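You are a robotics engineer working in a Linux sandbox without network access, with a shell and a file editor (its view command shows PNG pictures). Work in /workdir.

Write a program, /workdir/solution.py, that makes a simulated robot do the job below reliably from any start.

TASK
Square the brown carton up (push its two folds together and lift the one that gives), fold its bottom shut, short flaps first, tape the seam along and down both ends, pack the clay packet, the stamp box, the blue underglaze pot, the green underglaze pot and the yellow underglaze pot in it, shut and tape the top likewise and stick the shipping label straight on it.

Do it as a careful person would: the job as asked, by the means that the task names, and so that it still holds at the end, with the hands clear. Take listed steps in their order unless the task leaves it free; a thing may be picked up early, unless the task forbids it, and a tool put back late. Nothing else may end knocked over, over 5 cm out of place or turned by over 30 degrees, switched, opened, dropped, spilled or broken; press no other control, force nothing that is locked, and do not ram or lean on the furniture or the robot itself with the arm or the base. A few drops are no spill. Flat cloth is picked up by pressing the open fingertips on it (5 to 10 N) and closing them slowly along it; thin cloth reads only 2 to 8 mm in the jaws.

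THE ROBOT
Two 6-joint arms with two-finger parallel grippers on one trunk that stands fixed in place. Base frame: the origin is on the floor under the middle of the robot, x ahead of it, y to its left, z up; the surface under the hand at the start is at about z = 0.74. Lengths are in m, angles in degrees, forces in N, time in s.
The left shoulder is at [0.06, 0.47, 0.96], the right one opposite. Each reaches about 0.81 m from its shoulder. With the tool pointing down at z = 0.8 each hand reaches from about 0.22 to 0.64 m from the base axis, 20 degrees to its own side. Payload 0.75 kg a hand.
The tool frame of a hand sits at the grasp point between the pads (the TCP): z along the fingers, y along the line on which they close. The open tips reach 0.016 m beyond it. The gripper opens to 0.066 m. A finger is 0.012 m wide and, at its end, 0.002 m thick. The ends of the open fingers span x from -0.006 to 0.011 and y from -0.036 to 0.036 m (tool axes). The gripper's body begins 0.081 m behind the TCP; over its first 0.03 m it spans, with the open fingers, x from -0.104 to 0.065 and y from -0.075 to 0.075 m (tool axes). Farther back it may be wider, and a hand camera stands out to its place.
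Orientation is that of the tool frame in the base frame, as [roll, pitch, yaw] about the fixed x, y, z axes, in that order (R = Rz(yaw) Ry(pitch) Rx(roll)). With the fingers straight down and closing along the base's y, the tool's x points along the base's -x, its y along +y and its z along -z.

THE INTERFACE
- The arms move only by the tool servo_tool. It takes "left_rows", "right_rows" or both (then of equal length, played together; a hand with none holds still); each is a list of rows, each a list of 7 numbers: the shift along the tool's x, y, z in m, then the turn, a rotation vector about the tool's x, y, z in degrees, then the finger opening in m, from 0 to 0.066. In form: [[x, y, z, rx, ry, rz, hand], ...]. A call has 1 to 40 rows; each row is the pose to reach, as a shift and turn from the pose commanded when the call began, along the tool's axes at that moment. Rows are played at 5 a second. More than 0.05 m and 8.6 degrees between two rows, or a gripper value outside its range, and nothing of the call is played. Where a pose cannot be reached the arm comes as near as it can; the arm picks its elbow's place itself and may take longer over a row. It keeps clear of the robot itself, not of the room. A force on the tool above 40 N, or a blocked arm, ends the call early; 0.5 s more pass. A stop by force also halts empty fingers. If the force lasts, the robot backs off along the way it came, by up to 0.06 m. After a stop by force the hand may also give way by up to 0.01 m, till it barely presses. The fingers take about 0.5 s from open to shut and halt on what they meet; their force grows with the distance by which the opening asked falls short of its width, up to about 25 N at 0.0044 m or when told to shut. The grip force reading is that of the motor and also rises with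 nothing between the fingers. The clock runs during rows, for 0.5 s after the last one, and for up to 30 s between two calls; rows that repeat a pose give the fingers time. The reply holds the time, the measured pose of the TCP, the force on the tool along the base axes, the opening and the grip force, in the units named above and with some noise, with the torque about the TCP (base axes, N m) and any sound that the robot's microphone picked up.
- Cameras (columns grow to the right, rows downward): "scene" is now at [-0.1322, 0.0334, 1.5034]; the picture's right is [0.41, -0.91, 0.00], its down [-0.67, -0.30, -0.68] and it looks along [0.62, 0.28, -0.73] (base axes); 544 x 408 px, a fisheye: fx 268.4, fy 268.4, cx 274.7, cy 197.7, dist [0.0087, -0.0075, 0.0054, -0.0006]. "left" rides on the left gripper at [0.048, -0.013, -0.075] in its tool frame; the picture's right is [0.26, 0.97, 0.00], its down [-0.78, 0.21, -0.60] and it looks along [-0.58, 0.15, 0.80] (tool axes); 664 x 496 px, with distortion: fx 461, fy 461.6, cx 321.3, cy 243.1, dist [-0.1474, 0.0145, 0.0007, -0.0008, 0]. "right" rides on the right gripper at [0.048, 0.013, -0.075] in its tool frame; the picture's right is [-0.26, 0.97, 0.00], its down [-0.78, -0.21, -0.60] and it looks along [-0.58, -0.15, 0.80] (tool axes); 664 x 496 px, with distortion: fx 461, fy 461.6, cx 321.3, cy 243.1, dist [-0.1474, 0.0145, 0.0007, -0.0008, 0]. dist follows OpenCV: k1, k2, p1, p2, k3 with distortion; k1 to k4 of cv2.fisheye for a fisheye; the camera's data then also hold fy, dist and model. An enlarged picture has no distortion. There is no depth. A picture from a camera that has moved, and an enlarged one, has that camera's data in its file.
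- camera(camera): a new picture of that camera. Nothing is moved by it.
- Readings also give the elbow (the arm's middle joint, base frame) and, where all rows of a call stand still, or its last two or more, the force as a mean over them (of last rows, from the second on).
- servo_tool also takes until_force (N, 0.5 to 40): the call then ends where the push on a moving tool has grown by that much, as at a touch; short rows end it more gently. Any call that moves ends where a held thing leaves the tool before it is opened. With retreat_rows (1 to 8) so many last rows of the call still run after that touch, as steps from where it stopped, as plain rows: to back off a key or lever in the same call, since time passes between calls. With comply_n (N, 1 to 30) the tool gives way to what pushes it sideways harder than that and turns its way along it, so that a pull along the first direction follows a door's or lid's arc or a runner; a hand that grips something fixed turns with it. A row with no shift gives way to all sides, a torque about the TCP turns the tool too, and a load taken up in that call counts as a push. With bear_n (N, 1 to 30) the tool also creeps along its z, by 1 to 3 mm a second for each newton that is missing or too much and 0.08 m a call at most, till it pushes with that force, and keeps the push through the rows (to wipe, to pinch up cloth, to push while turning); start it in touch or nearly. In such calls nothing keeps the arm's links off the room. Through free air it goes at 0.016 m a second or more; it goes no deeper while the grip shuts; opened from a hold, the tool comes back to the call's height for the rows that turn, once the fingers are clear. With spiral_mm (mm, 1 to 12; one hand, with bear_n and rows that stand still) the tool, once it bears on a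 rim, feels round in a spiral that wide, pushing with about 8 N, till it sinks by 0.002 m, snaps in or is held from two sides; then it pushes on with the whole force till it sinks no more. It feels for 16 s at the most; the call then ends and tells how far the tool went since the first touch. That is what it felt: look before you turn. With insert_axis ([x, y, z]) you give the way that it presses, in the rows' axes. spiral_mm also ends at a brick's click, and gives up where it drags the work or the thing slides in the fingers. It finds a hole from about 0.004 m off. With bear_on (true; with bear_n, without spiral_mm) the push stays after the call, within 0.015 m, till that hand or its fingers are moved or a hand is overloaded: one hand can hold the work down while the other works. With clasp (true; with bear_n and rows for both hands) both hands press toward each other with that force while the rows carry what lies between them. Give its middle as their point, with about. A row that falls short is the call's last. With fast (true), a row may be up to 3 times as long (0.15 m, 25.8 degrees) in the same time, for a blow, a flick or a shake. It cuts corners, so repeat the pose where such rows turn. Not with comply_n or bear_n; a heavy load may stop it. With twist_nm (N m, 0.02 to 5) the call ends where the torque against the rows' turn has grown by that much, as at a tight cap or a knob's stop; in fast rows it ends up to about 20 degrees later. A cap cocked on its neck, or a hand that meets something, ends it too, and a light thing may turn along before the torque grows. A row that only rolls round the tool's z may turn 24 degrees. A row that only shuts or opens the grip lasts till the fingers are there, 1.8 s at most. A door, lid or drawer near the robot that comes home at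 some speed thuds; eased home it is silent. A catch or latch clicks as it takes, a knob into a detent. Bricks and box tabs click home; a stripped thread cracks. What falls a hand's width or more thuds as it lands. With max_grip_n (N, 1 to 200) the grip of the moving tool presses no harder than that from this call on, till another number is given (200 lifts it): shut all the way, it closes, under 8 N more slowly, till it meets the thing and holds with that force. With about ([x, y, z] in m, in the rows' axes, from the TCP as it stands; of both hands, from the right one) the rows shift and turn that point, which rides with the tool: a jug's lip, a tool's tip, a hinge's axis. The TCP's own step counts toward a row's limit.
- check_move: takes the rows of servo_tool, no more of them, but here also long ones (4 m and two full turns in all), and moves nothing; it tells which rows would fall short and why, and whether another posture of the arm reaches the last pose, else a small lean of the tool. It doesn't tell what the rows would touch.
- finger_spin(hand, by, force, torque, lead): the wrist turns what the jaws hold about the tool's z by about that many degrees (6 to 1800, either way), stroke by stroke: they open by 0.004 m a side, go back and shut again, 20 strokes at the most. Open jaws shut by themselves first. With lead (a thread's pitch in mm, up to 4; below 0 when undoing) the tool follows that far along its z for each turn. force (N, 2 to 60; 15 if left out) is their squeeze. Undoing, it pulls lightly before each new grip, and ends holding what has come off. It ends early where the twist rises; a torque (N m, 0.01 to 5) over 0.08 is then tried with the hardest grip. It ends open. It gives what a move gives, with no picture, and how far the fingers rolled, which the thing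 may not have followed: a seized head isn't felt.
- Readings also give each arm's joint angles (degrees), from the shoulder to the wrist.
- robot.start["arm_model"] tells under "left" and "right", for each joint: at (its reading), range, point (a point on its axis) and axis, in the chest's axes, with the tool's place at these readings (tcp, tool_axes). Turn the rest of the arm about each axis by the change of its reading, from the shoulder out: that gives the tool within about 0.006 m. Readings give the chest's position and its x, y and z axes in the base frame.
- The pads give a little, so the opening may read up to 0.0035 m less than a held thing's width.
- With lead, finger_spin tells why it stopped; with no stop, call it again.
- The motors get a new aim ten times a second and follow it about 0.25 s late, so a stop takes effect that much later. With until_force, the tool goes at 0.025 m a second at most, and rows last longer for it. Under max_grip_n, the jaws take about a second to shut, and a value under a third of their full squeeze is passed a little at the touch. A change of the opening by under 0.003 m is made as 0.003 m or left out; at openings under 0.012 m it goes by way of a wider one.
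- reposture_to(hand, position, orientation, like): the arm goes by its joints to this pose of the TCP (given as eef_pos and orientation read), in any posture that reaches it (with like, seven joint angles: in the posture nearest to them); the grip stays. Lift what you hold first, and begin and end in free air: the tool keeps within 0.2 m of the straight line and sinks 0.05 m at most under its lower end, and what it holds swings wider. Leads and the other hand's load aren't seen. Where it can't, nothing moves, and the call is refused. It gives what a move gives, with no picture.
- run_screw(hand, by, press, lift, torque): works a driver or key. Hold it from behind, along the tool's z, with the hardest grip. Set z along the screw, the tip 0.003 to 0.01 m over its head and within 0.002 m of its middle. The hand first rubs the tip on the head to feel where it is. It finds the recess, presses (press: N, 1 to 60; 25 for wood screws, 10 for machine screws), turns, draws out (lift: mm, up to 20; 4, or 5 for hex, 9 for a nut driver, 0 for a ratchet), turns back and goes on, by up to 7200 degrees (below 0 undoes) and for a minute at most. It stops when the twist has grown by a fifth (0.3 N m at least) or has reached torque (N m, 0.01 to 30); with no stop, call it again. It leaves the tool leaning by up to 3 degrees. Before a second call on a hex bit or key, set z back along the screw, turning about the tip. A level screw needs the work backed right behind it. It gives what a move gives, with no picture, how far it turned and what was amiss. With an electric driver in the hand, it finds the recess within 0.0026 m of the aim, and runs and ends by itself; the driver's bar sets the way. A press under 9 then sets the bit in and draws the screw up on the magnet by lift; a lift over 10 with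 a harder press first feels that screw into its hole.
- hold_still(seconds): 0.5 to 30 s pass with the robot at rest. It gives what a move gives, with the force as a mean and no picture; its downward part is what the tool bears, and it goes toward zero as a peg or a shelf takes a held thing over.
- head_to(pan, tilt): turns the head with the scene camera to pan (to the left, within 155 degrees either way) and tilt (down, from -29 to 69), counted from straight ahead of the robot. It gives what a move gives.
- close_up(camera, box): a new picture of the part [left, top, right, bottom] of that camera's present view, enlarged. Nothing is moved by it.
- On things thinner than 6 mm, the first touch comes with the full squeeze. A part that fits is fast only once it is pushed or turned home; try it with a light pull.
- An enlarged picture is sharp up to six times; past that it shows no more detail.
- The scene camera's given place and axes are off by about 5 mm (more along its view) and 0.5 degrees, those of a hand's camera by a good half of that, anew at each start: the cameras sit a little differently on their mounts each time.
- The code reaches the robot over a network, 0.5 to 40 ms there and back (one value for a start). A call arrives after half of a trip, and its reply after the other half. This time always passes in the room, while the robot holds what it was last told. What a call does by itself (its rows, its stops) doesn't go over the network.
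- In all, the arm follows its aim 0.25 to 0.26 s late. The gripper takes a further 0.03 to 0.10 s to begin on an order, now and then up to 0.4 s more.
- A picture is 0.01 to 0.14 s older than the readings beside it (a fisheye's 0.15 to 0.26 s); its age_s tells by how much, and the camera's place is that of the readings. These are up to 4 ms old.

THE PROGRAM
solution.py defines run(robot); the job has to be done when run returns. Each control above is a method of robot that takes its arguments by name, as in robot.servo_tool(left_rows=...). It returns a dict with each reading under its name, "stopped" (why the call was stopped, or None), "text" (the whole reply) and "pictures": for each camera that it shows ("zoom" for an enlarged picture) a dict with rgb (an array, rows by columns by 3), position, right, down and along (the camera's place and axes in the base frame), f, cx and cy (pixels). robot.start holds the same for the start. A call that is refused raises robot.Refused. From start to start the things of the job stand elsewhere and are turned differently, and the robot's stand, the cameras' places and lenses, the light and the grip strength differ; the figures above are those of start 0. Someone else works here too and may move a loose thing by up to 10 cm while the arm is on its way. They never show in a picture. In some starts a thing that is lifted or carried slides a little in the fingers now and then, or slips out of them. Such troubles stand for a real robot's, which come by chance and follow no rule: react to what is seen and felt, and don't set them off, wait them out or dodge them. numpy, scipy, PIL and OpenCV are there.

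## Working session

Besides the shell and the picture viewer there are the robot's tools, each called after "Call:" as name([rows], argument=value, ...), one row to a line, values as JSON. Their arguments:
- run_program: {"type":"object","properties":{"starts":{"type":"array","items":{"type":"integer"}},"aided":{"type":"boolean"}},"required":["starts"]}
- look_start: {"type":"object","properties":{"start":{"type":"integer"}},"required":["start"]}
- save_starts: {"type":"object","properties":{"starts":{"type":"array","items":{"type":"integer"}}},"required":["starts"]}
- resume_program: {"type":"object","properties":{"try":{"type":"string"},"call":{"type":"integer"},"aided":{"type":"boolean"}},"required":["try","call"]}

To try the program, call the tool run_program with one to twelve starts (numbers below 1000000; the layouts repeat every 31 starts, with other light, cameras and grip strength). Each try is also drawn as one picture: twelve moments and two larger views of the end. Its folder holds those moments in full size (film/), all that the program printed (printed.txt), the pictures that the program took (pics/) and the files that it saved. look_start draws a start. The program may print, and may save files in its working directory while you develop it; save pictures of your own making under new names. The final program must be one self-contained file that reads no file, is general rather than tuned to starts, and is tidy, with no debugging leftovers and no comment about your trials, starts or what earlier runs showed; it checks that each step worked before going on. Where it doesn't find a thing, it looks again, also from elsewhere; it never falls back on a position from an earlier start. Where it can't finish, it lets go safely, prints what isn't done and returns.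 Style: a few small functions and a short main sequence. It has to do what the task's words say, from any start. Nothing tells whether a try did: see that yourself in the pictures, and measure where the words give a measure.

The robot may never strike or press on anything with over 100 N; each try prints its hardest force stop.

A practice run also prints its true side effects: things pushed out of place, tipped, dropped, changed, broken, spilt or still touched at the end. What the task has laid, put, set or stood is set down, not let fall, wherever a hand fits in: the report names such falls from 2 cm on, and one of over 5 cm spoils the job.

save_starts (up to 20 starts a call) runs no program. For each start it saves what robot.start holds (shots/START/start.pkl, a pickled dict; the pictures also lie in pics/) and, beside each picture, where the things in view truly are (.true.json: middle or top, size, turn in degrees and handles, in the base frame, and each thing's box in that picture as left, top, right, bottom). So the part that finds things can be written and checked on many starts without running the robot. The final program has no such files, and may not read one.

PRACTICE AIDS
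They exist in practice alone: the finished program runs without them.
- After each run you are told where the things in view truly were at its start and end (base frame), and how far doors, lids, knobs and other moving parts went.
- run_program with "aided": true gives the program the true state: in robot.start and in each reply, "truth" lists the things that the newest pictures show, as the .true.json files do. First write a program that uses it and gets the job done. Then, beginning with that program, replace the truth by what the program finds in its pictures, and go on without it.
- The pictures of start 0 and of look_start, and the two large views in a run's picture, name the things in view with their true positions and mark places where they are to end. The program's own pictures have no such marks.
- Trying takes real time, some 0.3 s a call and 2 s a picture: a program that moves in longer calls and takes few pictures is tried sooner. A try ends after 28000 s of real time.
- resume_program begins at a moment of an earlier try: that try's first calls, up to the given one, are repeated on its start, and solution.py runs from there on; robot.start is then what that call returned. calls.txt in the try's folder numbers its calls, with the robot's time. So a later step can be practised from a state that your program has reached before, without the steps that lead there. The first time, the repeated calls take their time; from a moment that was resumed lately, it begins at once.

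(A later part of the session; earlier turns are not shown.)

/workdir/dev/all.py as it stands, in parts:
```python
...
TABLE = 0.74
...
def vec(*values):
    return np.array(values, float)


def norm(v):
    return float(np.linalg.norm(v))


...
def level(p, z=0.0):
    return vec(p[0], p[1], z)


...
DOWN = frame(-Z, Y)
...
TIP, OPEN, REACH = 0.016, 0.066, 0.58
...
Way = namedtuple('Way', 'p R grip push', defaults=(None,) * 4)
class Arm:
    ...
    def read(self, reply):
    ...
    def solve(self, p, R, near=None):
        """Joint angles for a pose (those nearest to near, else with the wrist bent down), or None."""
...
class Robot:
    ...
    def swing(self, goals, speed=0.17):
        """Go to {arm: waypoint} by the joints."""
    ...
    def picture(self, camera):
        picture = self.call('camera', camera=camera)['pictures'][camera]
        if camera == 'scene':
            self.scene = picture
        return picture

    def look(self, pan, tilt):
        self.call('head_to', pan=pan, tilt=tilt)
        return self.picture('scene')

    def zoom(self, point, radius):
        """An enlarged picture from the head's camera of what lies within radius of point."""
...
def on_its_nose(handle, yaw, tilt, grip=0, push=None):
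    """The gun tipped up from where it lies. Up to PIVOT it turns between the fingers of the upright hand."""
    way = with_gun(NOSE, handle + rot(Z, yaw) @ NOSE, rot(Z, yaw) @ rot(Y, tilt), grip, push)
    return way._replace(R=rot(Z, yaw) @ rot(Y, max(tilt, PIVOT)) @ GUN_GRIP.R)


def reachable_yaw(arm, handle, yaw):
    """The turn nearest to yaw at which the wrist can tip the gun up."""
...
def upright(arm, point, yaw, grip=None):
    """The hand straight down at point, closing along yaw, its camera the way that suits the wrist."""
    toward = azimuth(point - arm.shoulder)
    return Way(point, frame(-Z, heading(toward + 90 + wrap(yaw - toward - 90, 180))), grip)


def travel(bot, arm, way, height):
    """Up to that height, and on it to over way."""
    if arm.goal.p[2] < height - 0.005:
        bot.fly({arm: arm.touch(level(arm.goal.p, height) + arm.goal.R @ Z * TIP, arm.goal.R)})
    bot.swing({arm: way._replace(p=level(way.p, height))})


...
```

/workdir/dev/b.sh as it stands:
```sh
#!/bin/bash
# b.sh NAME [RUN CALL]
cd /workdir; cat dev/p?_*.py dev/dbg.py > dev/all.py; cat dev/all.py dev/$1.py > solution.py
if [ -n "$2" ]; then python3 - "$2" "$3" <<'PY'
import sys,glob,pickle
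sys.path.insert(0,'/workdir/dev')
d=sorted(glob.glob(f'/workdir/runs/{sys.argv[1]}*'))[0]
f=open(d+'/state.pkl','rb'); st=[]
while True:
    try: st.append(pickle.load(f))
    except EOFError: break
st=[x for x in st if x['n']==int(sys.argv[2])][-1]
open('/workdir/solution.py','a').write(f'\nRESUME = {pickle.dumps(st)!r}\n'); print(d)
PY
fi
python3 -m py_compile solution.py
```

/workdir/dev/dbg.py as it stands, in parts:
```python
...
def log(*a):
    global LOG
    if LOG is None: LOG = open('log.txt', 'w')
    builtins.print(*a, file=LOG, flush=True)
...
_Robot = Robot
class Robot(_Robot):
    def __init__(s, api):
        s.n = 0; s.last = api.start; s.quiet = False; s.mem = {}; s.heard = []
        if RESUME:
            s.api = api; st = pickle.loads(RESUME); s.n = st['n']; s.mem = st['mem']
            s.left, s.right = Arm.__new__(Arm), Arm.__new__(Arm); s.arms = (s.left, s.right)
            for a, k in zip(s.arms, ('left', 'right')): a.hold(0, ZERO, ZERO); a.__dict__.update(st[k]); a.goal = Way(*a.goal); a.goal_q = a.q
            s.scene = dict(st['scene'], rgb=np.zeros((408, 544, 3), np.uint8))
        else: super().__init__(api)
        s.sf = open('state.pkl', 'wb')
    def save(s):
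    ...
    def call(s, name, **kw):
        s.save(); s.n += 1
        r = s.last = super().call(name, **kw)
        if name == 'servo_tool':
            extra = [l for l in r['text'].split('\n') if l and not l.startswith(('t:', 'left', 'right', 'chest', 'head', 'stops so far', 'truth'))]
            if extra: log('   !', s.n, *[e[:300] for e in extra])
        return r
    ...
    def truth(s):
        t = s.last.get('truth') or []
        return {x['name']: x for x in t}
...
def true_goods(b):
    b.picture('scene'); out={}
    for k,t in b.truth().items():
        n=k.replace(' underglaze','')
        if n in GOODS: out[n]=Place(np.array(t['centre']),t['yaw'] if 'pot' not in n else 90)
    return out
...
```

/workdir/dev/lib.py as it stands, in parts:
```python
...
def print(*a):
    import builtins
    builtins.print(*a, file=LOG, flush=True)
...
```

View /workdir/tmp/top.png

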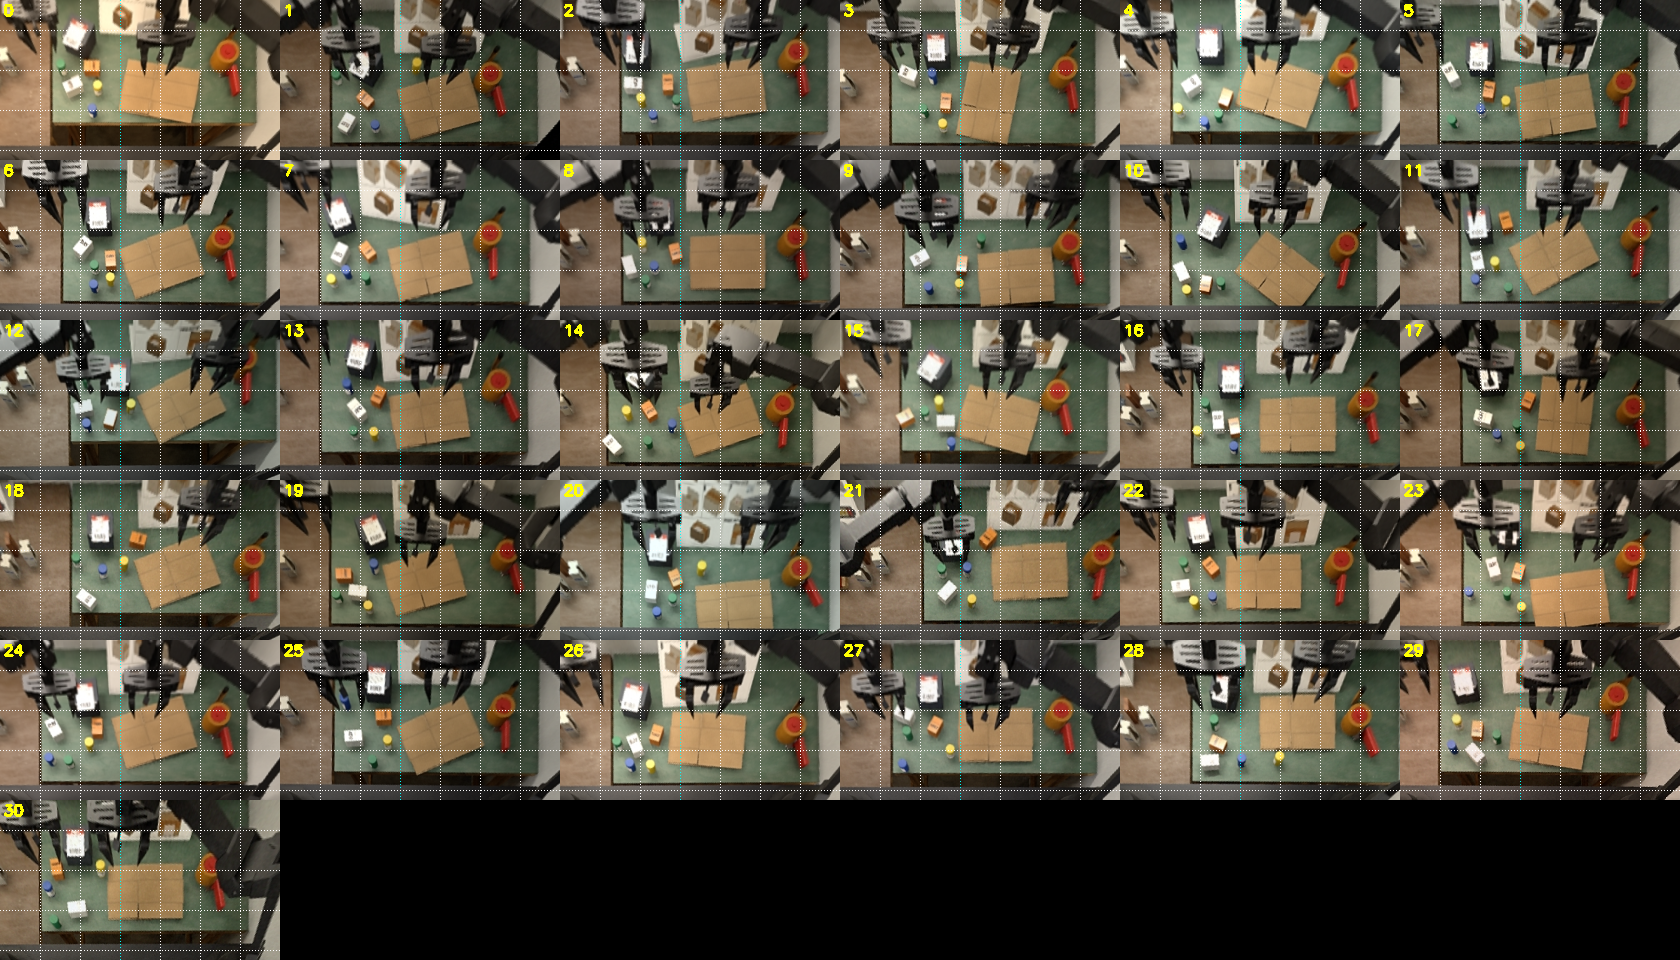

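```bash
cd /workdir; ls runs/066_start22 runs/066_start22/pics | head -30; python3 - <<'E'
import glob,cv2,json
for f in sorted(glob.glob('runs/066_start22/pics/*zoom.png'))[:3]: print(f,cv2.imread(f).shape,{k:v for k,v in json.load(open(f[:-4]+'.json')).items() if k in('f','cx','cy','model','dist')})
t=json.load(open('shots/22/pics/000_scene.true.json')); t=t['things'] if isinstance(t,dict) else t
for x in t: print({k:v for k,v in x.items() if k not in('box',)} if 'carton ' not in x['name'] else x['name'])
E
for r in 054 059 063; do d=$(ls -d runs/$r*); stat -c '%w %y' $d/log.txt $d/film.png | cut -c12-19,47-55; tail -1 $d/calls.txt | cut -c1-80; done; cat dev/m.py; cat dev/k.sh dev/mock.py
```

```text
runs/066_start22:
calls.txt
film
film.png
log.txt
pics
printed.txt
solution.py
state.pkl

runs/066_start22/pics:
368_zoom.json
368_zoom.png
369_scene.json
369_scene.png
389_zoom.json
389_zoom.png
390_scene.json
390_scene.png
394_zoom.json
394_zoom.png
395_scene.json
395_scene.png
402_zoom.json
402_zoom.png
runs/066_start22/pics/368_zoom.png (544, 544, 3) {'f': 1790.6, 'cx': 345.3, 'cy': 276.6}
runs/066_start22/pics/389_zoom.png (544, 544, 3) {'f': 1790.6, 'cx': 345.3, 'cy': 276.6}
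runs/066_start22/pics/394_zoom.png (544, 544, 3) {'f': 1464.6, 'cx': 413.6, 'cy': 200.7}
{'name': 'brown carton', 'centre': [0.429, -0.042, 0.742], 'size': [0.22, 0.111, 0.004], 'yaw': -90.0, 'tilt': 0, 'foot_top_z': [0.74, 0.743]}
{'name': 'clay packet', 'centre': [0.393, 0.279, 0.759], 'size': [0.052, 0.085, 0.038], 'yaw': 7.0, 'tilt': 0, 'foot_top_z': [0.74, 0.778]}
brown carton inside
{'name': 'stamp box', 'centre': [0.492, 0.137, 0.756], 'size': [0.05, 0.075, 0.032], 'yaw': -51.0, 'tilt': 0, 'foot_top_z': [0.74, 0.772]}
{'name': 'blue underglaze pot', 'centre': [0.34, 0.128, 0.763], 'size': [0.042, 0.042, 0.046], 'yaw': -78.0, 'tilt': 0, 'foot_top_z': [0.74, 0.786]}
{'name': 'green underglaze pot', 'centre': [0.501, 0.263, 0.763], 'size': [0.042, 0.042, 0.046], 'yaw': 10.0, 'tilt': 0, 'foot_top_z': [0.74, 0.786]}
{'name': 'yellow underglaze pot', 'centre': [0.318, 0.215, 0.763], 'size': [0.042, 0.042, 0.046], 'yaw': 116.0, 'tilt': 0, 'foot_top_z': [0.74, 0.786]}
{'name': 'shipping label', 'centre': [0.613, 0.182, 0.815], 'size': [0.076, 0.114, 0.0], 'yaw': -79.0, 'tilt': 0, 'foot_top_z': [0.814, 0.816]}
brown carton left bottom flap
brown carton front bottom flap
{'name': 'label feeder', 'centre': [0.639, 0.186, 0.777], 'size': [0.12, 0.118, 0.075], 'yaw': -79.0, 'tilt': 0, 'foot_top_z': [0.74, 0.815]}
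brown carton left wall
brown carton back bottom flap
brown carton left top flap
brown carton back wall
{'name': 'middle mould piece', 'centre': [0.5, 0.579, 0.779], 'size': [0.045, 0.056, 0.078], 'yaw': -85.0, 'tilt': 0, 'foot_top_z': [0.74, 0.818]}
19:09:01 19:09:59
19:10:10 00:00:00
184 344.9 s camera
19:37:21 19:39:33
19:39:51 00:00:00
296 583.0 s close_up
19:50:48 19:52:14
19:52:26 00:00:00
367 689.0 s close_up
#!/usr/bin/env python3
# montage: m.py RUN [cols] [size] [filter...]  -> tmp/m.png
import sys,glob,cv2,numpy as np,os
run=sys.argv[1]
cv2.imwrite('/workdir/tmp/m.png',np.zeros((8,8,3),np.uint8))
d=sorted(glob.glob(f'/workdir/runs/{run}*'),key=os.path.getmtime)[-1] if run!='-' else sorted(glob.glob('/workdir/runs/*'),key=os.path.getmtime)[-1]
cols=int(sys.argv[2]) if len(sys.argv)>2 else 3
S=int(sys.argv[3]) if len(sys.argv)>3 else 500
fs=[f for f in sorted(glob.glob(d+'/pics/*.png')) if not os.path.basename(f).startswith('000')]
fl=sys.argv[4:]
def ok(f):
    b=os.path.basename(f); n=int(b.split('_')[0])
    if not fl: return 'scene' not in b
    nums=[x for x in fl if x[0].isdigit()]; cams=[x for x in fl if not x[0].isdigit()]
    a=not nums or any((int(x.split('-')[0])<=n<=int(x.split('-')[-1])) for x in nums)
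    return a and (any(c in b for c in cams) if cams else True)
ims=[]
for f in fs:
    if not ok(f): continue
    i=cv2.imread(f); k=S/max(i.shape[:2]); i=cv2.resize(i,None,fx=k,fy=k,interpolation=cv2.INTER_AREA if k<1 else cv2.INTER_CUBIC)
    cv2.putText(i,os.path.basename(f)[:-4],(4,16),0,0.55,(0,255,255),2); ims.append(i)
H=max(i.shape[0] for i in ims)
ims=[np.pad(i,((0,H-i.shape[0]),(0,S-i.shape[1]),(0,0))) for i in ims]
while len(ims)%cols: ims.append(ims[0]*0)
cv2.imwrite('/workdir/tmp/m.png',np.vstack([np.hstack(ims[r:r+cols]) for r in range(0,len(ims),cols)]))
print(d,len(ims))
#!/bin/bash
# build + mock: k.sh NAME [RUN CALL]; Q=q for all lines, S=start
cd /workdir; dev/b.sh $@ && python3 dev/mock.py ${S:-22} $Q 2>&1 | sed 's/ e[-0-9,]* r[-0-9,]* f[-0-9,]*//g' | tail -${N:-30}
# kinematic dry run of solution.py: mock.py [START] [q]
import sys,os,pickle,runpy,numpy as np
from scipy.spatial.transform import Rotation as Ro
os.chdir('/workdir/tmp'); g=runpy.run_path('/workdir/solution.py')
class Api:
    def __init__(s):
        s.start=pickle.load(open(f'/workdir/shots/{sys.argv[1] if len(sys.argv)>1 else 22}/start.pkl','rb'))
        s.k={k:g['Arm'](k,s.start) for k in('left','right')}
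        s.c={k:(a.p,a.R) for k,a in s.k.items()}; s.w={k:.066 for k in s.k}
        if g.get('RESUME'):
            st=pickle.loads(g['RESUME'])
            for k in s.k: s.c[k]=st[k]['command']; s.k[k].q=st[k]['q']
    def reply(s):
        r=dict(stopped=None,text='',pictures={k:s.start['pictures'][k if k!='zoom' else 'scene'] for k in('scene','left','right','zoom')})
        r['truth']=[dict(name='brown carton inside',top=[.38,-.06,.92],yaw=-float(os.environ.get('YAW',39)))]+[dict(name=n,centre=c,yaw=y) for n,c,y in(('clay packet',[.393,.279,.759],7),('stamp box',[.492,.137,.756],-51),('blue pot',[.34,.128,.763],0),('green pot',[.5,.263,.763],0),('yellow pot',[.318,.215,.763],0))]
        bx=s.box=getattr(s,'box',None) or [eval(x) for x in os.environ.get('BOX','.375,-.053,.851,78').split(';')]; x,y,z,az=bx[min(getattr(s,'cams',0)-1,len(bx)-1)]; e=np.array([np.sin(np.radians(az)),-np.cos(np.radians(az)),0])*.077
        r['truth']+=[dict(name='brown carton'+n,centre=np.array([x,y,z-.052])+e*k) for n,k in(('',1),(' back wall',-1))]
        for k,(p,R) in s.c.items():
            q=s.k[k].solve(p,R,s.k[k].q); s.k[k].q=s.k[k].q if q is None else q
            r.update({k+'_eef_pos':p,k+'_orientation':Ro.from_matrix(R).as_euler('xyz',degrees=True),k+'_contact_force':np.zeros(3),k+'_width':s.w[k],k+'_joint angles':np.insert(s.k[k].q,2,0)})
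        return r
    def servo_tool(s,**kw):
        for k in s.k:
            rows=kw.get(k+'_rows')
            if rows:
                assert len(rows)<=40,len(rows); a=np.array([[0]*7]+rows,float); assert a[1:,6].min()>=0 and a[:,6].max()<=.066
                assert np.linalg.norm(np.diff(a[:,:3],axis=0),axis=1).max()<=.05
                Q=Ro.from_rotvec(a[:,3:6],degrees=True); m=np.degrees((Q[:-1].inv()*Q[1:]).magnitude()).max(); assert m<=8.6,m
                p,R=s.c[k]; lo=999; fast=0
                for row,Qi in zip(a[1:],Q[1:]):
                    q=s.k[k].solve(p+R@row[:3],R@Qi.as_matrix(),s.k[k].q)
                    if q is not None: fast=max(fast,abs(q-s.k[k].q).max()); s.k[k].q=q; lo=min(lo,abs(q[4]))
                if lo<15 or fast>25: g['log']('   ! wrist',k,'min q5',round(lo),'step',round(fast))
                s.c[k]=(p+R@a[-1,:3],R@Q[-1].as_matrix()); s.w[k]=a[-1,6]
        return s.reply()
    def camera(s,**kw): s.cams+=1; return s.reply()
    cams=0; box=None
    def __getattr__(s,n): return lambda **kw:s.reply()
g['run'](Api())
t=open('log.txt').read().split('\n')
print('\n'.join(l for l in t if l.startswith(('   !','FAIL')) or (len(sys.argv)>2 and l[:1].isdigit())))
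```

```bash
cd /workdir; python3 - <<'E'
s=open('dev/dbg.py').read()
s=s.replace("        s.sf = open('state.pkl', 'wb')","        s.sf = open('state.pkl', 'wb'); s.tf = open('truth.pkl', 'wb')")
s=s.replace("        if name == 'servo_tool':\n","        if name in ('camera', 'close_up'):\n            for k, p in r['pictures'].items(): pickle.dump(dict(n=s.n, cam=k, tag=s.tag, truth=r.get('truth'), pic=dict(p, rgb=cv2.imencode('.png', p['rgb'])[1]), arms=[(a.p, a.R, a.width, a.q) for a in s.arms]), s.tf); s.tf.flush()\n        if name == 'servo_tool':\n")
s=s.replace("class Robot(_Robot):\n","class Robot(_Robot):\n    tag = None\n")
open('dev/dbg.py','w').write(s)
E
cat > dev/e16.py <<'E'
def main(b):
    L,R=b.arms; b.quiet=True
    b.swing({a:Way(vec(.3,.47*a.sign,1.08),DOWN) for a in b.arms})
    b.look(-8,52); G=true_goods(b); T=b.truth()
    b.zoom(vec(.45,.14,.76),.3); b.zoom(vec(.43,-.22,.74),.32); b.zoom(vec(.5,-.55,.76),.27)
    if 'shipping label' in T: b.zoom(np.array(T['shipping label']['centre']),.13)
    H=np.array(T['red tape gun']['handles'][0]); log(T['red tape gun'])
    names=sorted(G,key=lambda n:norm(G[n].p-L.shoulder))[:3]
    for n in names:
        w=upright(L,level(G[n].p,TABLE+.1),G[n].yaw,OPEN)
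        if L.solve(w.p,w.R) is None: continue
        travel(b,L,w,w.p[2]); b.tag=n; b.picture('left')
    w=on_its_nose(H,reachable_yaw(R,H,T['red tape gun']['yaw']-11),0,.05); b.swing({R:w._replace(p=w.p+Z*.1)}); b.picture('right')
E
dev/b.sh e16
```

```text
(no output)
```

Call:
run_program(starts=[0,3,12,17,20,21,28,9], aided=true)

```text
start 0: the program crashed; ended at 5 s after 8 calls; force stops 0; side effects: none; picture: runs/067_start0/film.png
truly, at the start (base frame, m): brown carton middle [0.505, -0.124, 0.742], turned -101.0 degrees; clay packet middle [0.501, 0.228, 0.759], turned 25.0 degrees; brown carton inside top [0.457, -0.115, 0.818], turned -101.0 degrees; stamp box middle [0.595, 0.136, 0.756], turned 179.0 degrees; blue underglaze pot middle [0.381, 0.132, 0.763], turned 164.0 degrees; green underglaze pot middle [0.59, 0.282, 0.763], turned 2.0 degrees; yellow underglaze pot middle [0.491, 0.107, 0.763], turned -40.0 degrees; shipping label middle [0.692, 0.205, 0.815], turned -115.0 degrees; brown carton left bottom flap middle [0.424, -0.073, 0.748], turned to 0.0 degrees (shut 90.0, open 0.0); brown carton front bottom flap middle [0.413, -0.107, 0.742], turned to 0.0 degrees (shut 90.0, open 0.0); brown carton back bottom flap middle [0.386, -0.254, 0.751], turned to 0.0 degrees (shut 90.0, open 0.0); brown carton left wall middle [0.512, -0.09, 0.748], turned to 2.0 degrees (shut 90.0, open 0.0); brown carton back wall middle [0.478, -0.272, 0.751], turned to 178.0 degrees (shut 90.0, open 0.0); label feeder middle [0.716, 0.194, 0.777], turned -115.0 degrees; middle mould piece middle [0.6, 0.529, 0.779], turned -85.0 degrees; brown carton left top flap middle [0.6, -0.106, 0.748], turned to 0.0 degrees (shut 90.0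, open 0.0)
truly, at the end (base frame, m): clay packet middle [0.501, 0.228, 0.759], turned 25.0 degrees; brown carton inside top [0.457, -0.115, 0.818], turned -101.0 degrees; stamp box middle [0.595, 0.136, 0.756], turned 179.0 degrees; blue underglaze pot middle [0.381, 0.132, 0.763], turned 164.0 degrees; green underglaze pot middle [0.59, 0.282, 0.763], turned 2.0 degrees; yellow underglaze pot middle [0.491, 0.107, 0.763], turned -40.0 degrees; shipping label middle [0.692, 0.205, 0.815], turned -115.0 degrees; brown carton right bottom flap middle [0.383, -0.29, 0.744], turned to -0.0 degrees (shut 90.0, open 0.0); brown carton back bottom flap middle [0.386, -0.254, 0.751], turned to 0.0 degrees (shut 90.0, open 0.0); brown carton right wall middle [0.471, -0.306, 0.744], turned to 2.0 degrees (shut 90.0, open 0.0); middle mould piece middle [0.535, 0.614, 0.779], turned -98.0 degrees; brown carton back wall middle [0.478, -0.272, 0.751], turned to 178.0 degrees (shut 90.0, open 0.0); middle mould piece middle [0.6, 0.529, 0.779], turned -85.0 degrees
truly, parts that move: brown carton left bottom flap turns from 90 (shut) to 0 (open) degrees: 0 at the start, 0 to 0 on the way, 0 at the end; brown carton front bottom flap turns from 90 (shut) to 0 (open) degrees: 0 at the start, 0 to 0 on the way, 0 at the end; brown carton back bottom flap turns from 90 (shut) to 0 (open) degrees: 0 at the start, 0 to 0 on the way, 0 at the end; brown carton left wall turns from 90 (shut) to 0 (open) degrees: 2 at the start, 2 to 2 on the way, 2 at the end; brown carton back wall turns from 90 (shut) to 0 (open) degrees: 178 at the start, 178 to 178 on the way, 178 at the end; brown carton left top flap turns from 90 (shut) to 0 (open) degrees: 0 at the start, 0 to 0 on the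 way, 0 at the end; brown carton right bottom flap turns from 90 (shut) to 0 (open) degrees: -0 at the start, -0 to -0 on the way, -0 at the end; brown carton right wall turns from 90 (shut) to 0 (open) degrees: 2 at the start, 2 to 2 on the way, 2 at the end
Traceback (most recent call last):
  File "solution.py", line 756, in run
    try: main(b)
         ~~~~^^^
  File "solution.py", line 783, in main
    H=np.array(T['red tape gun']['handles'][0]); log(T['red tape gun'])
               ~^^^^^^^^^^^^^^^^
KeyError: 'red tape gun'

start 3: the program ran to its end; ended at 20 s after 16 calls; force stops 0; side effects: none; picture: runs/067_start3/film.png
truly, at the start (base frame, m): clay packet middle [0.554, 0.242, 0.759], turned -22.0 degrees; brown carton inside top [0.351, -0.183, 0.818], turned -11.0 degrees; stamp box middle [0.425, 0.062, 0.756], turned -95.0 degrees; blue underglaze pot middle [0.548, 0.125, 0.763], turned 167.0 degrees; green underglaze pot middle [0.381, 0.168, 0.763], turned 168.0 degrees; yellow underglaze pot middle [0.31, 0.076, 0.763], turned -85.0 degrees; shipping label middle [0.629, 0.1, 0.815], turned -88.0 degrees; brown carton left wall middle [0.326, -0.127, 0.748], turned to 2.0 degrees (shut 90.0, open 0.0); brown carton left bottom flap middle [0.309, -0.216, 0.748], turned to 0.0 degrees (shut 90.0, open 0.0); brown carton front bottom flap middle [0.343, -0.226, 0.742], turned to 0.0 degrees (shut 90.0, open 0.0); brown carton back wall middle [0.508, -0.163, 0.751], turned to 178.0 degrees (shut 90.0, open 0.0); brown carton left top flap middle [0.344, -0.039, 0.748], turned to 0.0 degrees (shut 90.0, open 0.0); brown carton front top flap middle [0.379, -0.042, 0.742], turned to 0.0 degrees (shut 90.0, open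 0.0); brown carton back bottom flap middle [0.49, -0.255, 0.751], turned to 0.0 degrees (shut 90.0, open 0.0); brown carton back top flap middle [0.526, -0.071, 0.751], turned to 0.0 degrees (shut 90.0, open 0.0); label feeder middle [0.655, 0.101, 0.777], turned -88.0 degrees
truly, at the end (base frame, m): brown carton middle [0.361, -0.134, 0.742], turned -11.0 degrees; clay packet middle [0.554, 0.242, 0.759], turned -22.0 degrees; brown carton inside top [0.351, -0.183, 0.818], turned -11.0 degrees; stamp box middle [0.425, 0.062, 0.756], turned -95.0 degrees; blue underglaze pot middle [0.548, 0.125, 0.763], turned 167.0 degrees; green underglaze pot middle [0.381, 0.168, 0.763], turned 168.0 degrees; yellow underglaze pot middle [0.31, 0.076, 0.763], turned -85.0 degrees; shipping label middle [0.629, 0.1, 0.815], turned -88.0 degrees; red tape gun middle [0.529, -0.521, 0.769], turned 10.0 degrees; label feeder middle [0.655, 0.101, 0.777], turned -88.0 degrees; middle mould piece middle [0.5, 0.528, 0.779], turned -85.0 degrees; brown carton back bottom flap middle [0.49, -0.255, 0.751], turned to 0.0 degrees (shut 90.0, open 0.0); brown carton back top flap middle [0.526, -0.071, 0.751], turned to 0.0 degrees (shut 90.0, open 0.0); brown carton right top flap middle [0.56, -0.081, 0.744], turned to -0.0 degrees (shut 90.0, open 0.0); brown carton front top flap middle [0.379, -0.042, 0.742], turned to 0.0 degrees (shut 90.0, open 0.0); brown carton left top flap middle [0.344, -0.039, 0.748], turned to 0.0 degrees (shut 90.0, open 0.0)
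truly, parts that move: brown carton left wall turns from 90 (shut) to 0 (open) degrees: 2 at the start, 2 to 2 on the way, 2 at the end; brown carton left bottom flap turns from 90 (shut) to 0 (open) degrees: 0 at the start, 0 to 0 on the way, 0 at the end; brown carton front bottom flap turns from 90 (shut) to 0 (open) degrees: 0 at the start, 0 to 0 on the way, 0 at the end; brown carton back wall turns from 90 (shut) to 0 (open) degrees: 178 at the start, 178 to 178 on the way, 178 at the end; brown carton left top flap turns from 90 (shut) to 0 (open) degrees: 0 at the start, 0 to 0 on the way, 0 at the end; brown carton front top flap turns from 90 (shut) to 0 (open) degrees: 0 at the start, 0 to 0 on the way, 0 at the end; brown carton back bottom flap turns from 90 (shut) to 0 (open) degrees: 0 at the start, 0 to 0 on the way, 0 at the end; brown carton back top flap turns from 90 (shut) to 0 (open) degrees: 0 at the start, 0 to 0 on the way, 0 at the end

start 12: the program crashed; ended at 5 s after 8 calls; force stops 0; side effects: none; picture: runs/067_start12/film.png
truly, at the start (base frame, m): brown carton middle [0.484, -0.243, 0.742], turned -64.0 degrees; clay packet middle [0.481, 0.167, 0.759], turned 13.0 degrees; brown carton inside top [0.439, -0.265, 0.818], turned -64.0 degrees; stamp box middle [0.433, 0.038, 0.756], turned 73.0 degrees; blue underglaze pot middle [0.4, 0.151, 0.763], turned 177.0 degrees; green underglaze pot middle [0.613, 0.151, 0.763], turned 28.0 degrees; yellow underglaze pot middle [0.489, -0.061, 0.763], turned -2.0 degrees; shipping label middle [0.582, 0.003, 0.815], turned -91.0 degrees; brown carton left bottom flap middle [0.388, -0.251, 0.748], turned to 0.0 degrees (shut 90.0, open 0.0); brown carton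 front bottom flap middle [0.4, -0.284, 0.742], turned to 0.0 degrees (shut 90.0, open 0.0); brown carton left wall middle [0.469, -0.211, 0.748], turned to 2.0 degrees (shut 90.0, open 0.0); brown carton back bottom flap middle [0.465, -0.419, 0.751], turned to 0.0 degrees (shut 90.0, open 0.0); brown carton back wall middle [0.549, -0.378, 0.751], turned to 178.0 degrees (shut 90.0, open 0.0); brown carton left top flap middle [0.55, -0.172, 0.748], turned to 0.0 degrees (shut 90.0, open 0.0); brown carton front top flap middle [0.568, -0.202, 0.742], turned to 0.0 degrees (shut 90.0, open 0.0); label feeder middle [0.608, 0.002, 0.777], turned -91.0 degrees
truly, at the end (base frame, m): brown carton middle [0.484, -0.243, 0.742], turned -64.0 degrees; clay packet middle [0.481, 0.167, 0.759], turned 13.0 degrees; brown carton inside top [0.439, -0.265, 0.818], turned -64.0 degrees; stamp box middle [0.433, 0.038, 0.756], turned 73.0 degrees; blue underglaze pot middle [0.4, 0.151, 0.763], turned 177.0 degrees; green underglaze pot middle [0.613, 0.151, 0.763], turned 28.0 degrees; yellow underglaze pot middle [0.489, -0.061, 0.763], turned -2.0 degrees; shipping label middle [0.582, 0.003, 0.815], turned -91.0 degrees; brown carton back bottom flap middle [0.465, -0.419, 0.751], turned to 0.0 degrees (shut 90.0, open 0.0); middle mould piece middle [0.535, 0.513, 0.779], turned -98.0 degrees; brown carton front bottom flap middle [0.4, -0.284, 0.742], turned to 0.0 degrees (shut 90.0, open 0.0); red wedge middle [0.525, 0.636, 0.797], turned -90.0 degrees; brown carton left bottom flap middle [0.388, -0.251, 0.748], turned to 0.0 degrees (shut 90.0, open 0.0); brown carton back wall middle [0.549, -0.378, 0.751], turned to 178.0 degrees (shut 90.0, open 0.0); middle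 mould piece middle [0.6, 0.428, 0.779], turned -85.0 degrees; slip funnel middle [0.525, 0.687, 0.769], turned -90.0 degrees
truly, parts that move: brown carton left bottom flap turns from 90 (shut) to 0 (open) degrees: 0 at the start, 0 to 0 on the way, 0 at the end; brown carton front bottom flap turns from 90 (shut) to 0 (open) degrees: 0 at the start, 0 to 0 on the way, 0 at the end; brown carton left wall turns from 90 (shut) to 0 (open) degrees: 2 at the start, 2 to 2 on the way, 2 at the end; brown carton back bottom flap turns from 90 (shut) to 0 (open) degrees: 0 at the start, 0 to 0 on the way, 0 at the end; brown carton back wall turns from 90 (shut) to 0 (open) degrees: 178 at the start, 178 to 178 on the way, 178 at the end; brown carton left top flap turns from 90 (shut) to 0 (open) degrees: 0 at the start, 0 to 0 on the way, 0 at the end; brown carton front top flap turns from 90 (shut) to 0 (open) degrees: 0 at the start, 0 to 0 on the way, 0 at the end
Traceback (most recent call last):
  File "solution.py", line 756, in run
    try: main(b)
         ~~~~^^^
  File "solution.py", line 783, in main
    H=np.array(T['red tape gun']['handles'][0]); log(T['red tape gun'])
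               ~^^^^^^^^^^^^^^^^
KeyError: 'red tape gun'

start 17: the program ran to its end; ended at 23 s after 16 calls; force stops 0; side effects: none; picture: runs/067_start17/film.png
truly, at the start (base frame, m): brown carton middle [0.391, -0.22, 0.742], turned -6.0 degrees; clay packet middle [0.441, 0.175, 0.759], turned -16.0 degrees; brown carton inside top [0.386, -0.269, 0.818], turned -6.0 degrees; stamp box middle [0.529, -0.044, 0.756], turned 66.0 degrees; blue underglaze pot middle [0.357, 0.107, 0.763], turned -150.0 degrees; green underglaze pot middle [0.403, 0.012, 0.763], turned 137.0 degrees; yellow underglaze pot middle [0.298, -0.005, 0.763], turned 21.0 degrees; shipping label middle [0.595, 0.135, 0.815], turned -84.0 degrees; brown carton left wall middle [0.356, -0.216, 0.748], turned to 2.0 degrees (shut 90.0, open 0.0); brown carton left top flap middle [0.366, -0.127, 0.748], turned to 0.0 degrees (shut 90.0, open 0.0); brown carton front top flap middle [0.401, -0.127, 0.742], turned to 0.0 degrees (shut 90.0, open 0.0); brown carton left bottom flap middle [0.347, -0.306, 0.748], turned to 0.0 degrees (shut 90.0, open 0.0); brown carton front bottom flap middle [0.381, -0.313, 0.742], turned to 0.0 degrees (shut 90.0, open 0.0); brown carton back wall middle [0.54, -0.236, 0.751], turned to 178.0 degrees (shut 90.0, open 0.0); brown carton back top flap middle [0.55, -0.143, 0.751], turned to 0.0 degrees (shut 90.0, open 0.0); brown carton back bottom flap middle [0.53, -0.329, 0.751], turned to 0.0 degrees (shut 90.0, open 0.0)
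truly, at the end (base frame, m): clay packet middle [0.441, 0.175, 0.759], turned -16.0 degrees; brown carton inside top [0.386, -0.269, 0.818], turned -6.0 degrees; stamp box middle [0.529, -0.044, 0.756], turned 66.0 degrees; blue underglaze pot middle [0.357, 0.107, 0.763], turned -150.0 degrees; green underglaze pot middle [0.403, 0.012, 0.763], turned 137.0 degrees; yellow underglaze pot middle [0.298, -0.005, 0.763], turned 21.0 degrees; shipping label middle [0.595, 0.135, 0.815], turned -84.0 degrees; red tape gun middle [0.441, -0.559, 0.769], turned 15.0 degrees; brown carton left top flap middle [0.366, -0.127, 0.748], turned to 0.0 degrees (shut 90.0, open 0.0); brown carton front top flap middle [0.401, -0.127, 0.742], turned to 0.0 degrees (shut 90.0, open 0.0); brown carton left wall middle [0.356, -0.216, 0.748], turned to 2.0 degrees (shut 90.0, open 0.0); brown carton back top flap middle [0.55, -0.143, 0.751], turned to 0.0 degrees (shut 90.0, open 0.0); brown carton front bottom flap middle [0.381, -0.313, 0.742], turned to 0.0 degrees (shut 90.0, open 0.0); brown carton left bottom flap middle [0.347, -0.306, 0.748], turned to 0.0 degrees (shut 90.0, open 0.0); brown carton back bottom flap middle [0.53, -0.329, 0.751], turned to 0.0 degrees (shut 90.0, open 0.0); brown carton back wall middle [0.54, -0.236, 0.751], turned to 178.0 degrees (shut 90.0, open 0.0)
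truly, parts that move: brown carton left wall turns from 90 (shut) to 0 (open) degrees: 2 at the start, 2 to 2 on the way, 2 at the end; brown carton left top flap turns from 90 (shut) to 0 (open) degrees: 0 at the start, 0 to 0 on the way, 0 at the end; brown carton front top flap turns from 90 (shut) to 0 (open) degrees: 0 at the start, 0 to 0 on the way, 0 at the end; brown carton left bottom flap turns from 90 (shut) to 0 (open) degrees: 0 at the start, 0 to 0 on the way, 0 at the end; brown carton front bottom flap turns from 90 (shut) to 0 (open) degrees: 0 at the start, 0 to 0 on the way, 0 at the end; brown carton back wall turns from 90 (shut) to 0 (open) degrees: 178 at the start, 178 to 178 on the way, 178 at the end; brown carton back top flap turns from 90 (shut) to 0 (open) degrees: 0 at the start, 0 to 0 on the way, 0 at the end; brown carton back bottom flap turns from 90 (shut) to 0 (open) degrees: 0 at the start, 0 to 0 on the way, 0 at the end

start 20: the program ran to its end; ended at 18 s after 16 calls; force stops 0; side effects: none; picture: runs/067_start20/film.png
truly, at the start (base frame, m): clay packet middle [0.383, 0.138, 0.759], turned -95.0 degrees; brown carton inside top [0.254, -0.195, 0.818], turned -85.0 degrees; stamp box middle [0.445, 0.024, 0.756], turned 112.0 degrees; blue underglaze pot middle [0.277, 0.11, 0.763], turned 5.0 degrees; green underglaze pot middle [0.341, 0.037, 0.763], turned -67.0 degrees; yellow underglaze pot middle [0.493, -0.101, 0.763], turned 43.0 degrees; shipping label middle [0.545, 0.101, 0.815], turned -92.0 degrees; brown carton left wall middle [0.3, -0.155, 0.748], turned to 2.0 degrees (shut 90.0, open 0.0); brown carton front top flap middle [0.397, -0.182, 0.742], turned to 0.0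 degrees (shut 90.0, open 0.0); brown carton left top flap middle [0.39, -0.147, 0.748], turned to 0.0 degrees (shut 90.0, open 0.0); brown carton back wall middle [0.316, -0.34, 0.751], turned to 178.0 degrees (shut 90.0, open 0.0); brown carton back top flap middle [0.409, -0.331, 0.751], turned to 0.0 degrees (shut 90.0, open 0.0); brown carton left bottom flap middle [0.21, -0.163, 0.748], turned to 0.0 degrees (shut 90.0, open 0.0); brown carton back bottom flap middle [0.223, -0.348, 0.751], turned to 0.0 degrees (shut 90.0, open 0.0); label feeder middle [0.571, 0.1, 0.777], turned -92.0 degrees; leaflet middle [0.713, -0.191, 0.873], turned -91.0 degrees
truly, at the end (base frame, m): brown carton middle [0.303, -0.19, 0.742], turned -85.0 degrees; clay packet middle [0.383, 0.138, 0.759], turned -95.0 degrees; brown carton inside top [0.254, -0.195, 0.818], turned -85.0 degrees; stamp box middle [0.445, 0.024, 0.756], turned 112.0 degrees; blue underglaze pot middle [0.277, 0.11, 0.763], turned 5.0 degrees; green underglaze pot middle [0.341, 0.037, 0.763], turned -67.0 degrees; yellow underglaze pot middle [0.493, -0.101, 0.763], turned 43.0 degrees; shipping label middle [0.545, 0.101, 0.815], turned -92.0 degrees; red tape gun middle [0.449, -0.578, 0.769], turned 27.0 degrees; brown carton left top flap middle [0.39, -0.147, 0.748], turned to 0.0 degrees (shut 90.0, open 0.0); brown carton left wall middle [0.3, -0.155, 0.748], turned to 2.0 degrees (shut 90.0, open 0.0); label feeder middle [0.571, 0.1, 0.777], turned -92.0 degrees; brown carton front top flap middle [0.397, -0.182, 0.742], turned to 0.0 degrees (shut 90.0, open 0.0); brown carton left bottom flap middle [0.21, -0.163, 0.748], turned to 0.0 degrees (shut 90.0, open 0.0); brown carton right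 wall middle [0.319, -0.375, 0.744], turned to 2.0 degrees (shut 90.0, open 0.0); brown carton back top flap middle [0.409, -0.331, 0.751], turned to 0.0 degrees (shut 90.0, open 0.0)
truly, parts that move: brown carton left wall turns from 90 (shut) to 0 (open) degrees: 2 at the start, 2 to 2 on the way, 2 at the end; brown carton front top flap turns from 90 (shut) to 0 (open) degrees: 0 at the start, 0 to 0 on the way, 0 at the end; brown carton left top flap turns from 90 (shut) to 0 (open) degrees: 0 at the start, 0 to 0 on the way, 0 at the end; brown carton back wall turns from 90 (shut) to 0 (open) degrees: 178 at the start, 178 to 178 on the way, 178 at the end; brown carton back top flap turns from 90 (shut) to 0 (open) degrees: 0 at the start, 0 to 0 on the way, 0 at the end; brown carton left bottom flap turns from 90 (shut) to 0 (open) degrees: 0 at the start, 0 to 0 on the way, 0 at the end; brown carton back bottom flap turns from 90 (shut) to 0 (open) degrees: 0 at the start, 0 to 0 on the way, 0 at the end; brown carton right wall turns from 90 (shut) to 0 (open) degrees: 2 at the start, 2 to 2 on the way, 2 at the end

start 21: the program crashed; ended at 6 s after 8 calls; force stops 0; side effects: none; picture: runs/067_start21/film.png
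truly, at the start (base frame, m): brown carton middle [0.469, -0.26, 0.742], turned -88.0 degrees; clay packet middle [0.362, 0.066, 0.759], turned 47.0 degrees; brown carton inside top [0.419, -0.262, 0.818], turned -88.0 degrees; stamp box middle [0.623, -0.131, 0.756], turned 47.0 degrees; blue underglaze pot middle [0.469, -0.029, 0.763], turned -80.0 degrees; green underglaze pot middle [0.464, 0.092, 0.763], turned -90.0 degrees; yellow underglaze pot middle [0.319, -0.051, 0.763], turned 22.0 degrees; shipping label middle [0.553, 0.03, 0.815], turned -86.0 degrees; brown carton back wall middle [0.474, -0.41, 0.751], turned to 178.0 degrees (shut 90.0, open 0.0); brown carton back bottom flap middle [0.381, -0.414, 0.751], turned to 0.0 degrees (shut 90.0, open 0.0); brown carton back top flap middle [0.568, -0.407, 0.751], turned to 0.0 degrees (shut 90.0, open 0.0); brown carton left wall middle [0.467, -0.225, 0.748], turned to 2.0 degrees (shut 90.0, open 0.0); brown carton front bottom flap middle [0.375, -0.264, 0.742], turned to 0.0 degrees (shut 90.0, open 0.0); brown carton left bottom flap middle [0.377, -0.229, 0.748], turned to 0.0 degrees (shut 90.0, open 0.0); brown carton front top flap middle [0.562, -0.257, 0.742], turned to 0.0 degrees (shut 90.0, open 0.0); brown carton left top flap middle [0.557, -0.222, 0.748], turned to 0.0 degrees (shut 90.0, open 0.0)
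truly, at the end (base frame, m): brown carton middle [0.469, -0.26, 0.742], turned -88.0 degrees; clay packet middle [0.362, 0.066, 0.759], turned 47.0 degrees; brown carton inside top [0.419, -0.262, 0.818], turned -88.0 degrees; stamp box middle [0.623, -0.131, 0.756], turned 47.0 degrees; blue underglaze pot middle [0.469, -0.029, 0.763], turned -80.0 degrees; green underglaze pot middle [0.464, 0.092, 0.763], turned -90.0 degrees; yellow underglaze pot middle [0.319, -0.051, 0.763], turned 22.0 degrees; shipping label middle [0.553, 0.03, 0.815], turned -86.0 degrees; red wedge middle [0.425, 0.586, 0.797], turned -90.0 degrees; middle mould piece middle [0.435, 0.464, 0.779], turned -98.0 degrees; brown carton back bottom flap middle [0.381, -0.414, 0.751], turned to 0.0 degrees (shut 90.0, open 0.0); middle mould piece middle [0.5, 0.379, 0.779], turned -85.0 degrees; slip funnel middle [0.425, 0.637, 0.769], turned -90.0 degrees; brown carton back wall middle [0.474, -0.41, 0.751], turned to 178.0 degrees (shut 90.0, open 0.0); pressure block middle [0.545, 0.465, 0.775], turned -86.0 degrees; slip funnel middle [0.425, 0.683, 0.769], turned -90.0 degrees
truly, parts that move: brown carton back wall turns from 90 (shut) to 0 (open) degrees: 178 at the start, 178 to 178 on the way, 178 at the end; brown carton back bottom flap turns from 90 (shut) to 0 (open) degrees: 0 at the start, 0 to 0 on the way, 0 at the end; brown carton back top flap turns from 90 (shut) to 0 (open) degrees: 0 at the start, 0 to 0 on the way, 0 at the end; brown carton left wall turns from 90 (shut) to 0 (open) degrees: 2 at the start, 2 to 2 on the way, 2 at the end; brown carton front bottom flap turns from 90 (shut) to 0 (open) degrees: 0 at the start, 0 to 0 on the way, 0 at the end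; brown carton left bottom flap turns from 90 (shut) to 0 (open) degrees: 0 at the start, 0 to 0 on the way, 0 at the end; brown carton front top flap turns from 90 (shut) to 0 (open) degrees: 0 at the start, 0 to 0 on the way, 0 at the end; brown carton left top flap turns from 90 (shut) to 0 (open) degrees: 0 at the start, 0 to 0 on the way, 0 at the end
Traceback (most recent call last):
  File "solution.py", line 756, in run
    try: main(b)
         ~~~~^^^
  File "solution.py", line 783, in main
    H=np.array(T['red tape gun']['handles'][0]); log(T['red tape gun'])
               ~^^^^^^^^^^^^^^^^
KeyError: 'red tape gun'

start 28: the program ran to its end; ended at 20 s after 16 calls; force stops 0; side effects: none; picture: runs/067_start28/film.png
truly, at the start (base frame, m): brown carton middle [0.526, -0.205, 0.742], turned -90.0 degrees; clay packet middle [0.319, 0.145, 0.759], turned -176.0 degrees; brown carton inside top [0.476, -0.205, 0.818], turned -90.0 degrees; stamp box middle [0.408, 0.107, 0.756], turned -24.0 degrees; blue underglaze pot middle [0.326, -0.006, 0.763], turned 50.0 degrees; green underglaze pot middle [0.505, 0.124, 0.763], turned 15.0 degrees; yellow underglaze pot middle [0.336, -0.184, 0.763], turned 122.0 degrees; shipping label middle [0.612, 0.079, 0.815], turned -104.0 degrees; brown carton left bottom flap middle [0.435, -0.17, 0.748], turned to 0.0 degrees (shut 90.0, open 0.0); brown carton front bottom flap middle [0.432, -0.206, 0.742], turned to 0.0 degrees (shut 90.0, open 0.0); brown carton left wall middle [0.525, -0.17, 0.748], turned to 2.0 degrees (shut 90.0, open 0.0); brown carton back bottom flap middle [0.433, -0.355, 0.751], turned to 0.0 degrees (shut 90.0, open 0.0); brown carton back wall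 middle [0.527, -0.355, 0.751], turned to 178.0 degrees (shut 90.0, open 0.0); brown carton left top flap middle [0.615, -0.169, 0.748], turned to 0.0 degrees (shut 90.0, open 0.0); brown carton front top flap middle [0.619, -0.204, 0.742], turned to 0.0 degrees (shut 90.0, open 0.0); brown carton back top flap middle [0.621, -0.354, 0.751], turned to 0.0 degrees (shut 90.0, open 0.0)
truly, at the end (base frame, m): brown carton middle [0.526, -0.205, 0.742], turned -90.0 degrees; clay packet middle [0.319, 0.145, 0.759], turned -176.0 degrees; brown carton inside top [0.476, -0.205, 0.818], turned -90.0 degrees; stamp box middle [0.408, 0.107, 0.756], turned -24.0 degrees; blue underglaze pot middle [0.326, -0.006, 0.763], turned 50.0 degrees; green underglaze pot middle [0.505, 0.124, 0.763], turned 15.0 degrees; yellow underglaze pot middle [0.336, -0.184, 0.763], turned 122.0 degrees; shipping label middle [0.612, 0.079, 0.815], turned -104.0 degrees; red tape gun middle [0.489, -0.572, 0.769], turned 22.0 degrees; brown carton left bottom flap middle [0.435, -0.17, 0.748], turned to 0.0 degrees (shut 90.0, open 0.0); brown carton front bottom flap middle [0.432, -0.206, 0.742], turned to 0.0 degrees (shut 90.0, open 0.0); brown carton right bottom flap middle [0.437, -0.391, 0.744], turned to -0.0 degrees (shut 90.0, open 0.0); brown carton left wall middle [0.525, -0.17, 0.748], turned to 2.0 degrees (shut 90.0, open 0.0); brown carton back bottom flap middle [0.433, -0.355, 0.751], turned to 0.0 degrees (shut 90.0, open 0.0); brown carton back wall middle [0.527, -0.355, 0.751], turned to 178.0 degrees (shut 90.0, open 0.0); label feeder middle [0.637, 0.073, 0.777], turned -104.0 degrees
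truly, parts that move: brown carton left bottom flap turns from 90 (shut) to 0 (open) degrees: 0 at the start, 0 to 0 on the way, 0 at the end; brown carton front bottom flap turns from 90 (shut) to 0 (open) degrees: 0 at the start, 0 to 0 on the way, 0 at the end; brown carton left wall turns from 90 (shut) to 0 (open) degrees: 2 at the start, 2 to 2 on the way, 2 at the end; brown carton back bottom flap turns from 90 (shut) to 0 (open) degrees: 0 at the start, 0 to 0 on the way, 0 at the end; brown carton back wall turns from 90 (shut) to 0 (open) degrees: 178 at the start, 178 to 178 on the way, 178 at the end; brown carton left top flap turns from 90 (shut) to 0 (open) degrees: 0 at the start, 0 to 0 on the way, 0 at the end; brown carton front top flap turns from 90 (shut) to 0 (open) degrees: 0 at the start, 0 to 0 on the way, 0 at the end; brown carton back top flap turns from 90 (shut) to 0 (open) degrees: 0 at the start, 0 to 0 on the way, 0 at the end

start 9: the program ran to its end; ended at 20 s after 16 calls; force stops 0; side effects: none; picture: runs/067_start9/film.png
truly, at the start (base frame, m): brown carton middle [0.363, -0.194, 0.742], turned -86.0 degrees; clay packet middle [0.446, 0.201, 0.759], turned 29.0 degrees; brown carton inside top [0.314, -0.198, 0.818], turned -86.0 degrees; stamp box middle [0.42, -0.002, 0.756], turned 84.0 degrees; blue underglaze pot middle [0.304, 0.158, 0.763], turned 99.0 degrees; green underglaze pot middle [0.534, -0.096, 0.763], turned 158.0 degrees; yellow underglaze pot middle [0.318, 0.009, 0.763], turned -107.0 degrees; shipping label middle [0.624, 0.099, 0.815], turned -82.0 degrees; brown carton back wall middle [0.374, -0.344, 0.751], turned to 178.0 degrees (shut 90.0, open 0.0); brown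 carton left wall middle [0.361, -0.159, 0.748], turned to 2.0 degrees (shut 90.0, open 0.0); brown carton back bottom flap middle [0.28, -0.35, 0.751], turned to 0.0 degrees (shut 90.0, open 0.0); brown carton back top flap middle [0.467, -0.338, 0.751], turned to 0.0 degrees (shut 90.0, open 0.0); brown carton front bottom flap middle [0.27, -0.201, 0.742], turned to 0.0 degrees (shut 90.0, open 0.0); brown carton front top flap middle [0.457, -0.188, 0.742], turned to 0.0 degrees (shut 90.0, open 0.0); brown carton left bottom flap middle [0.271, -0.166, 0.748], turned to 0.0 degrees (shut 90.0, open 0.0); brown carton left top flap middle [0.451, -0.153, 0.748], turned to 0.0 degrees (shut 90.0, open 0.0)
truly, at the end (base frame, m): brown carton middle [0.363, -0.194, 0.742], turned -86.0 degrees; clay packet middle [0.446, 0.201, 0.759], turned 29.0 degrees; brown carton inside top [0.314, -0.198, 0.818], turned -86.0 degrees; stamp box middle [0.42, -0.002, 0.756], turned 84.0 degrees; blue underglaze pot middle [0.304, 0.158, 0.763], turned 99.0 degrees; green underglaze pot middle [0.534, -0.096, 0.763], turned 158.0 degrees; yellow underglaze pot middle [0.318, 0.009, 0.763], turned -107.0 degrees; shipping label middle [0.624, 0.099, 0.815], turned -82.0 degrees; red tape gun middle [0.469, -0.524, 0.769], turned 12.0 degrees; brown carton left wall middle [0.361, -0.159, 0.748], turned to 2.0 degrees (shut 90.0, open 0.0); brown carton left bottom flap middle [0.271, -0.166, 0.748], turned to 0.0 degrees (shut 90.0, open 0.0); brown carton right wall middle [0.376, -0.379, 0.744], turned to 2.0 degrees (shut 90.0, open 0.0); brown carton left top flap middle [0.451, -0.153, 0.748], turned to 0.0 degrees (shut 90.0, open 0.0); brown carton right top flap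 middle [0.466, -0.373, 0.744], turned to -0.0 degrees (shut 90.0, open 0.0); brown carton front bottom flap middle [0.27, -0.201, 0.742], turned to 0.0 degrees (shut 90.0, open 0.0); brown carton back wall middle [0.374, -0.344, 0.751], turned to 178.0 degrees (shut 90.0, open 0.0)
truly, parts that move: brown carton back wall turns from 90 (shut) to 0 (open) degrees: 178 at the start, 178 to 178 on the way, 178 at the end; brown carton left wall turns from 90 (shut) to 0 (open) degrees: 2 at the start, 2 to 2 on the way, 2 at the end; brown carton back bottom flap turns from 90 (shut) to 0 (open) degrees: 0 at the start, 0 to 0 on the way, 0 at the end; brown carton back top flap turns from 90 (shut) to 0 (open) degrees: 0 at the start, 0 to 0 on the way, 0 at the end; brown carton front bottom flap turns from 90 (shut) to 0 (open) degrees: 0 at the start, 0 to 0 on the way, 0 at the end; brown carton front top flap turns from 90 (shut) to 0 (open) degrees: 0 at the start, 0 to 0 on the way, 0 at the end; brown carton left bottom flap turns from 90 (shut) to 0 (open) degrees: 0 at the start, 0 to 0 on the way, 0 at the end; brown carton left top flap turns from 90 (shut) to 0 (open) degrees: 0 at the start, 0 to 0 on the way, 0 at the end
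```

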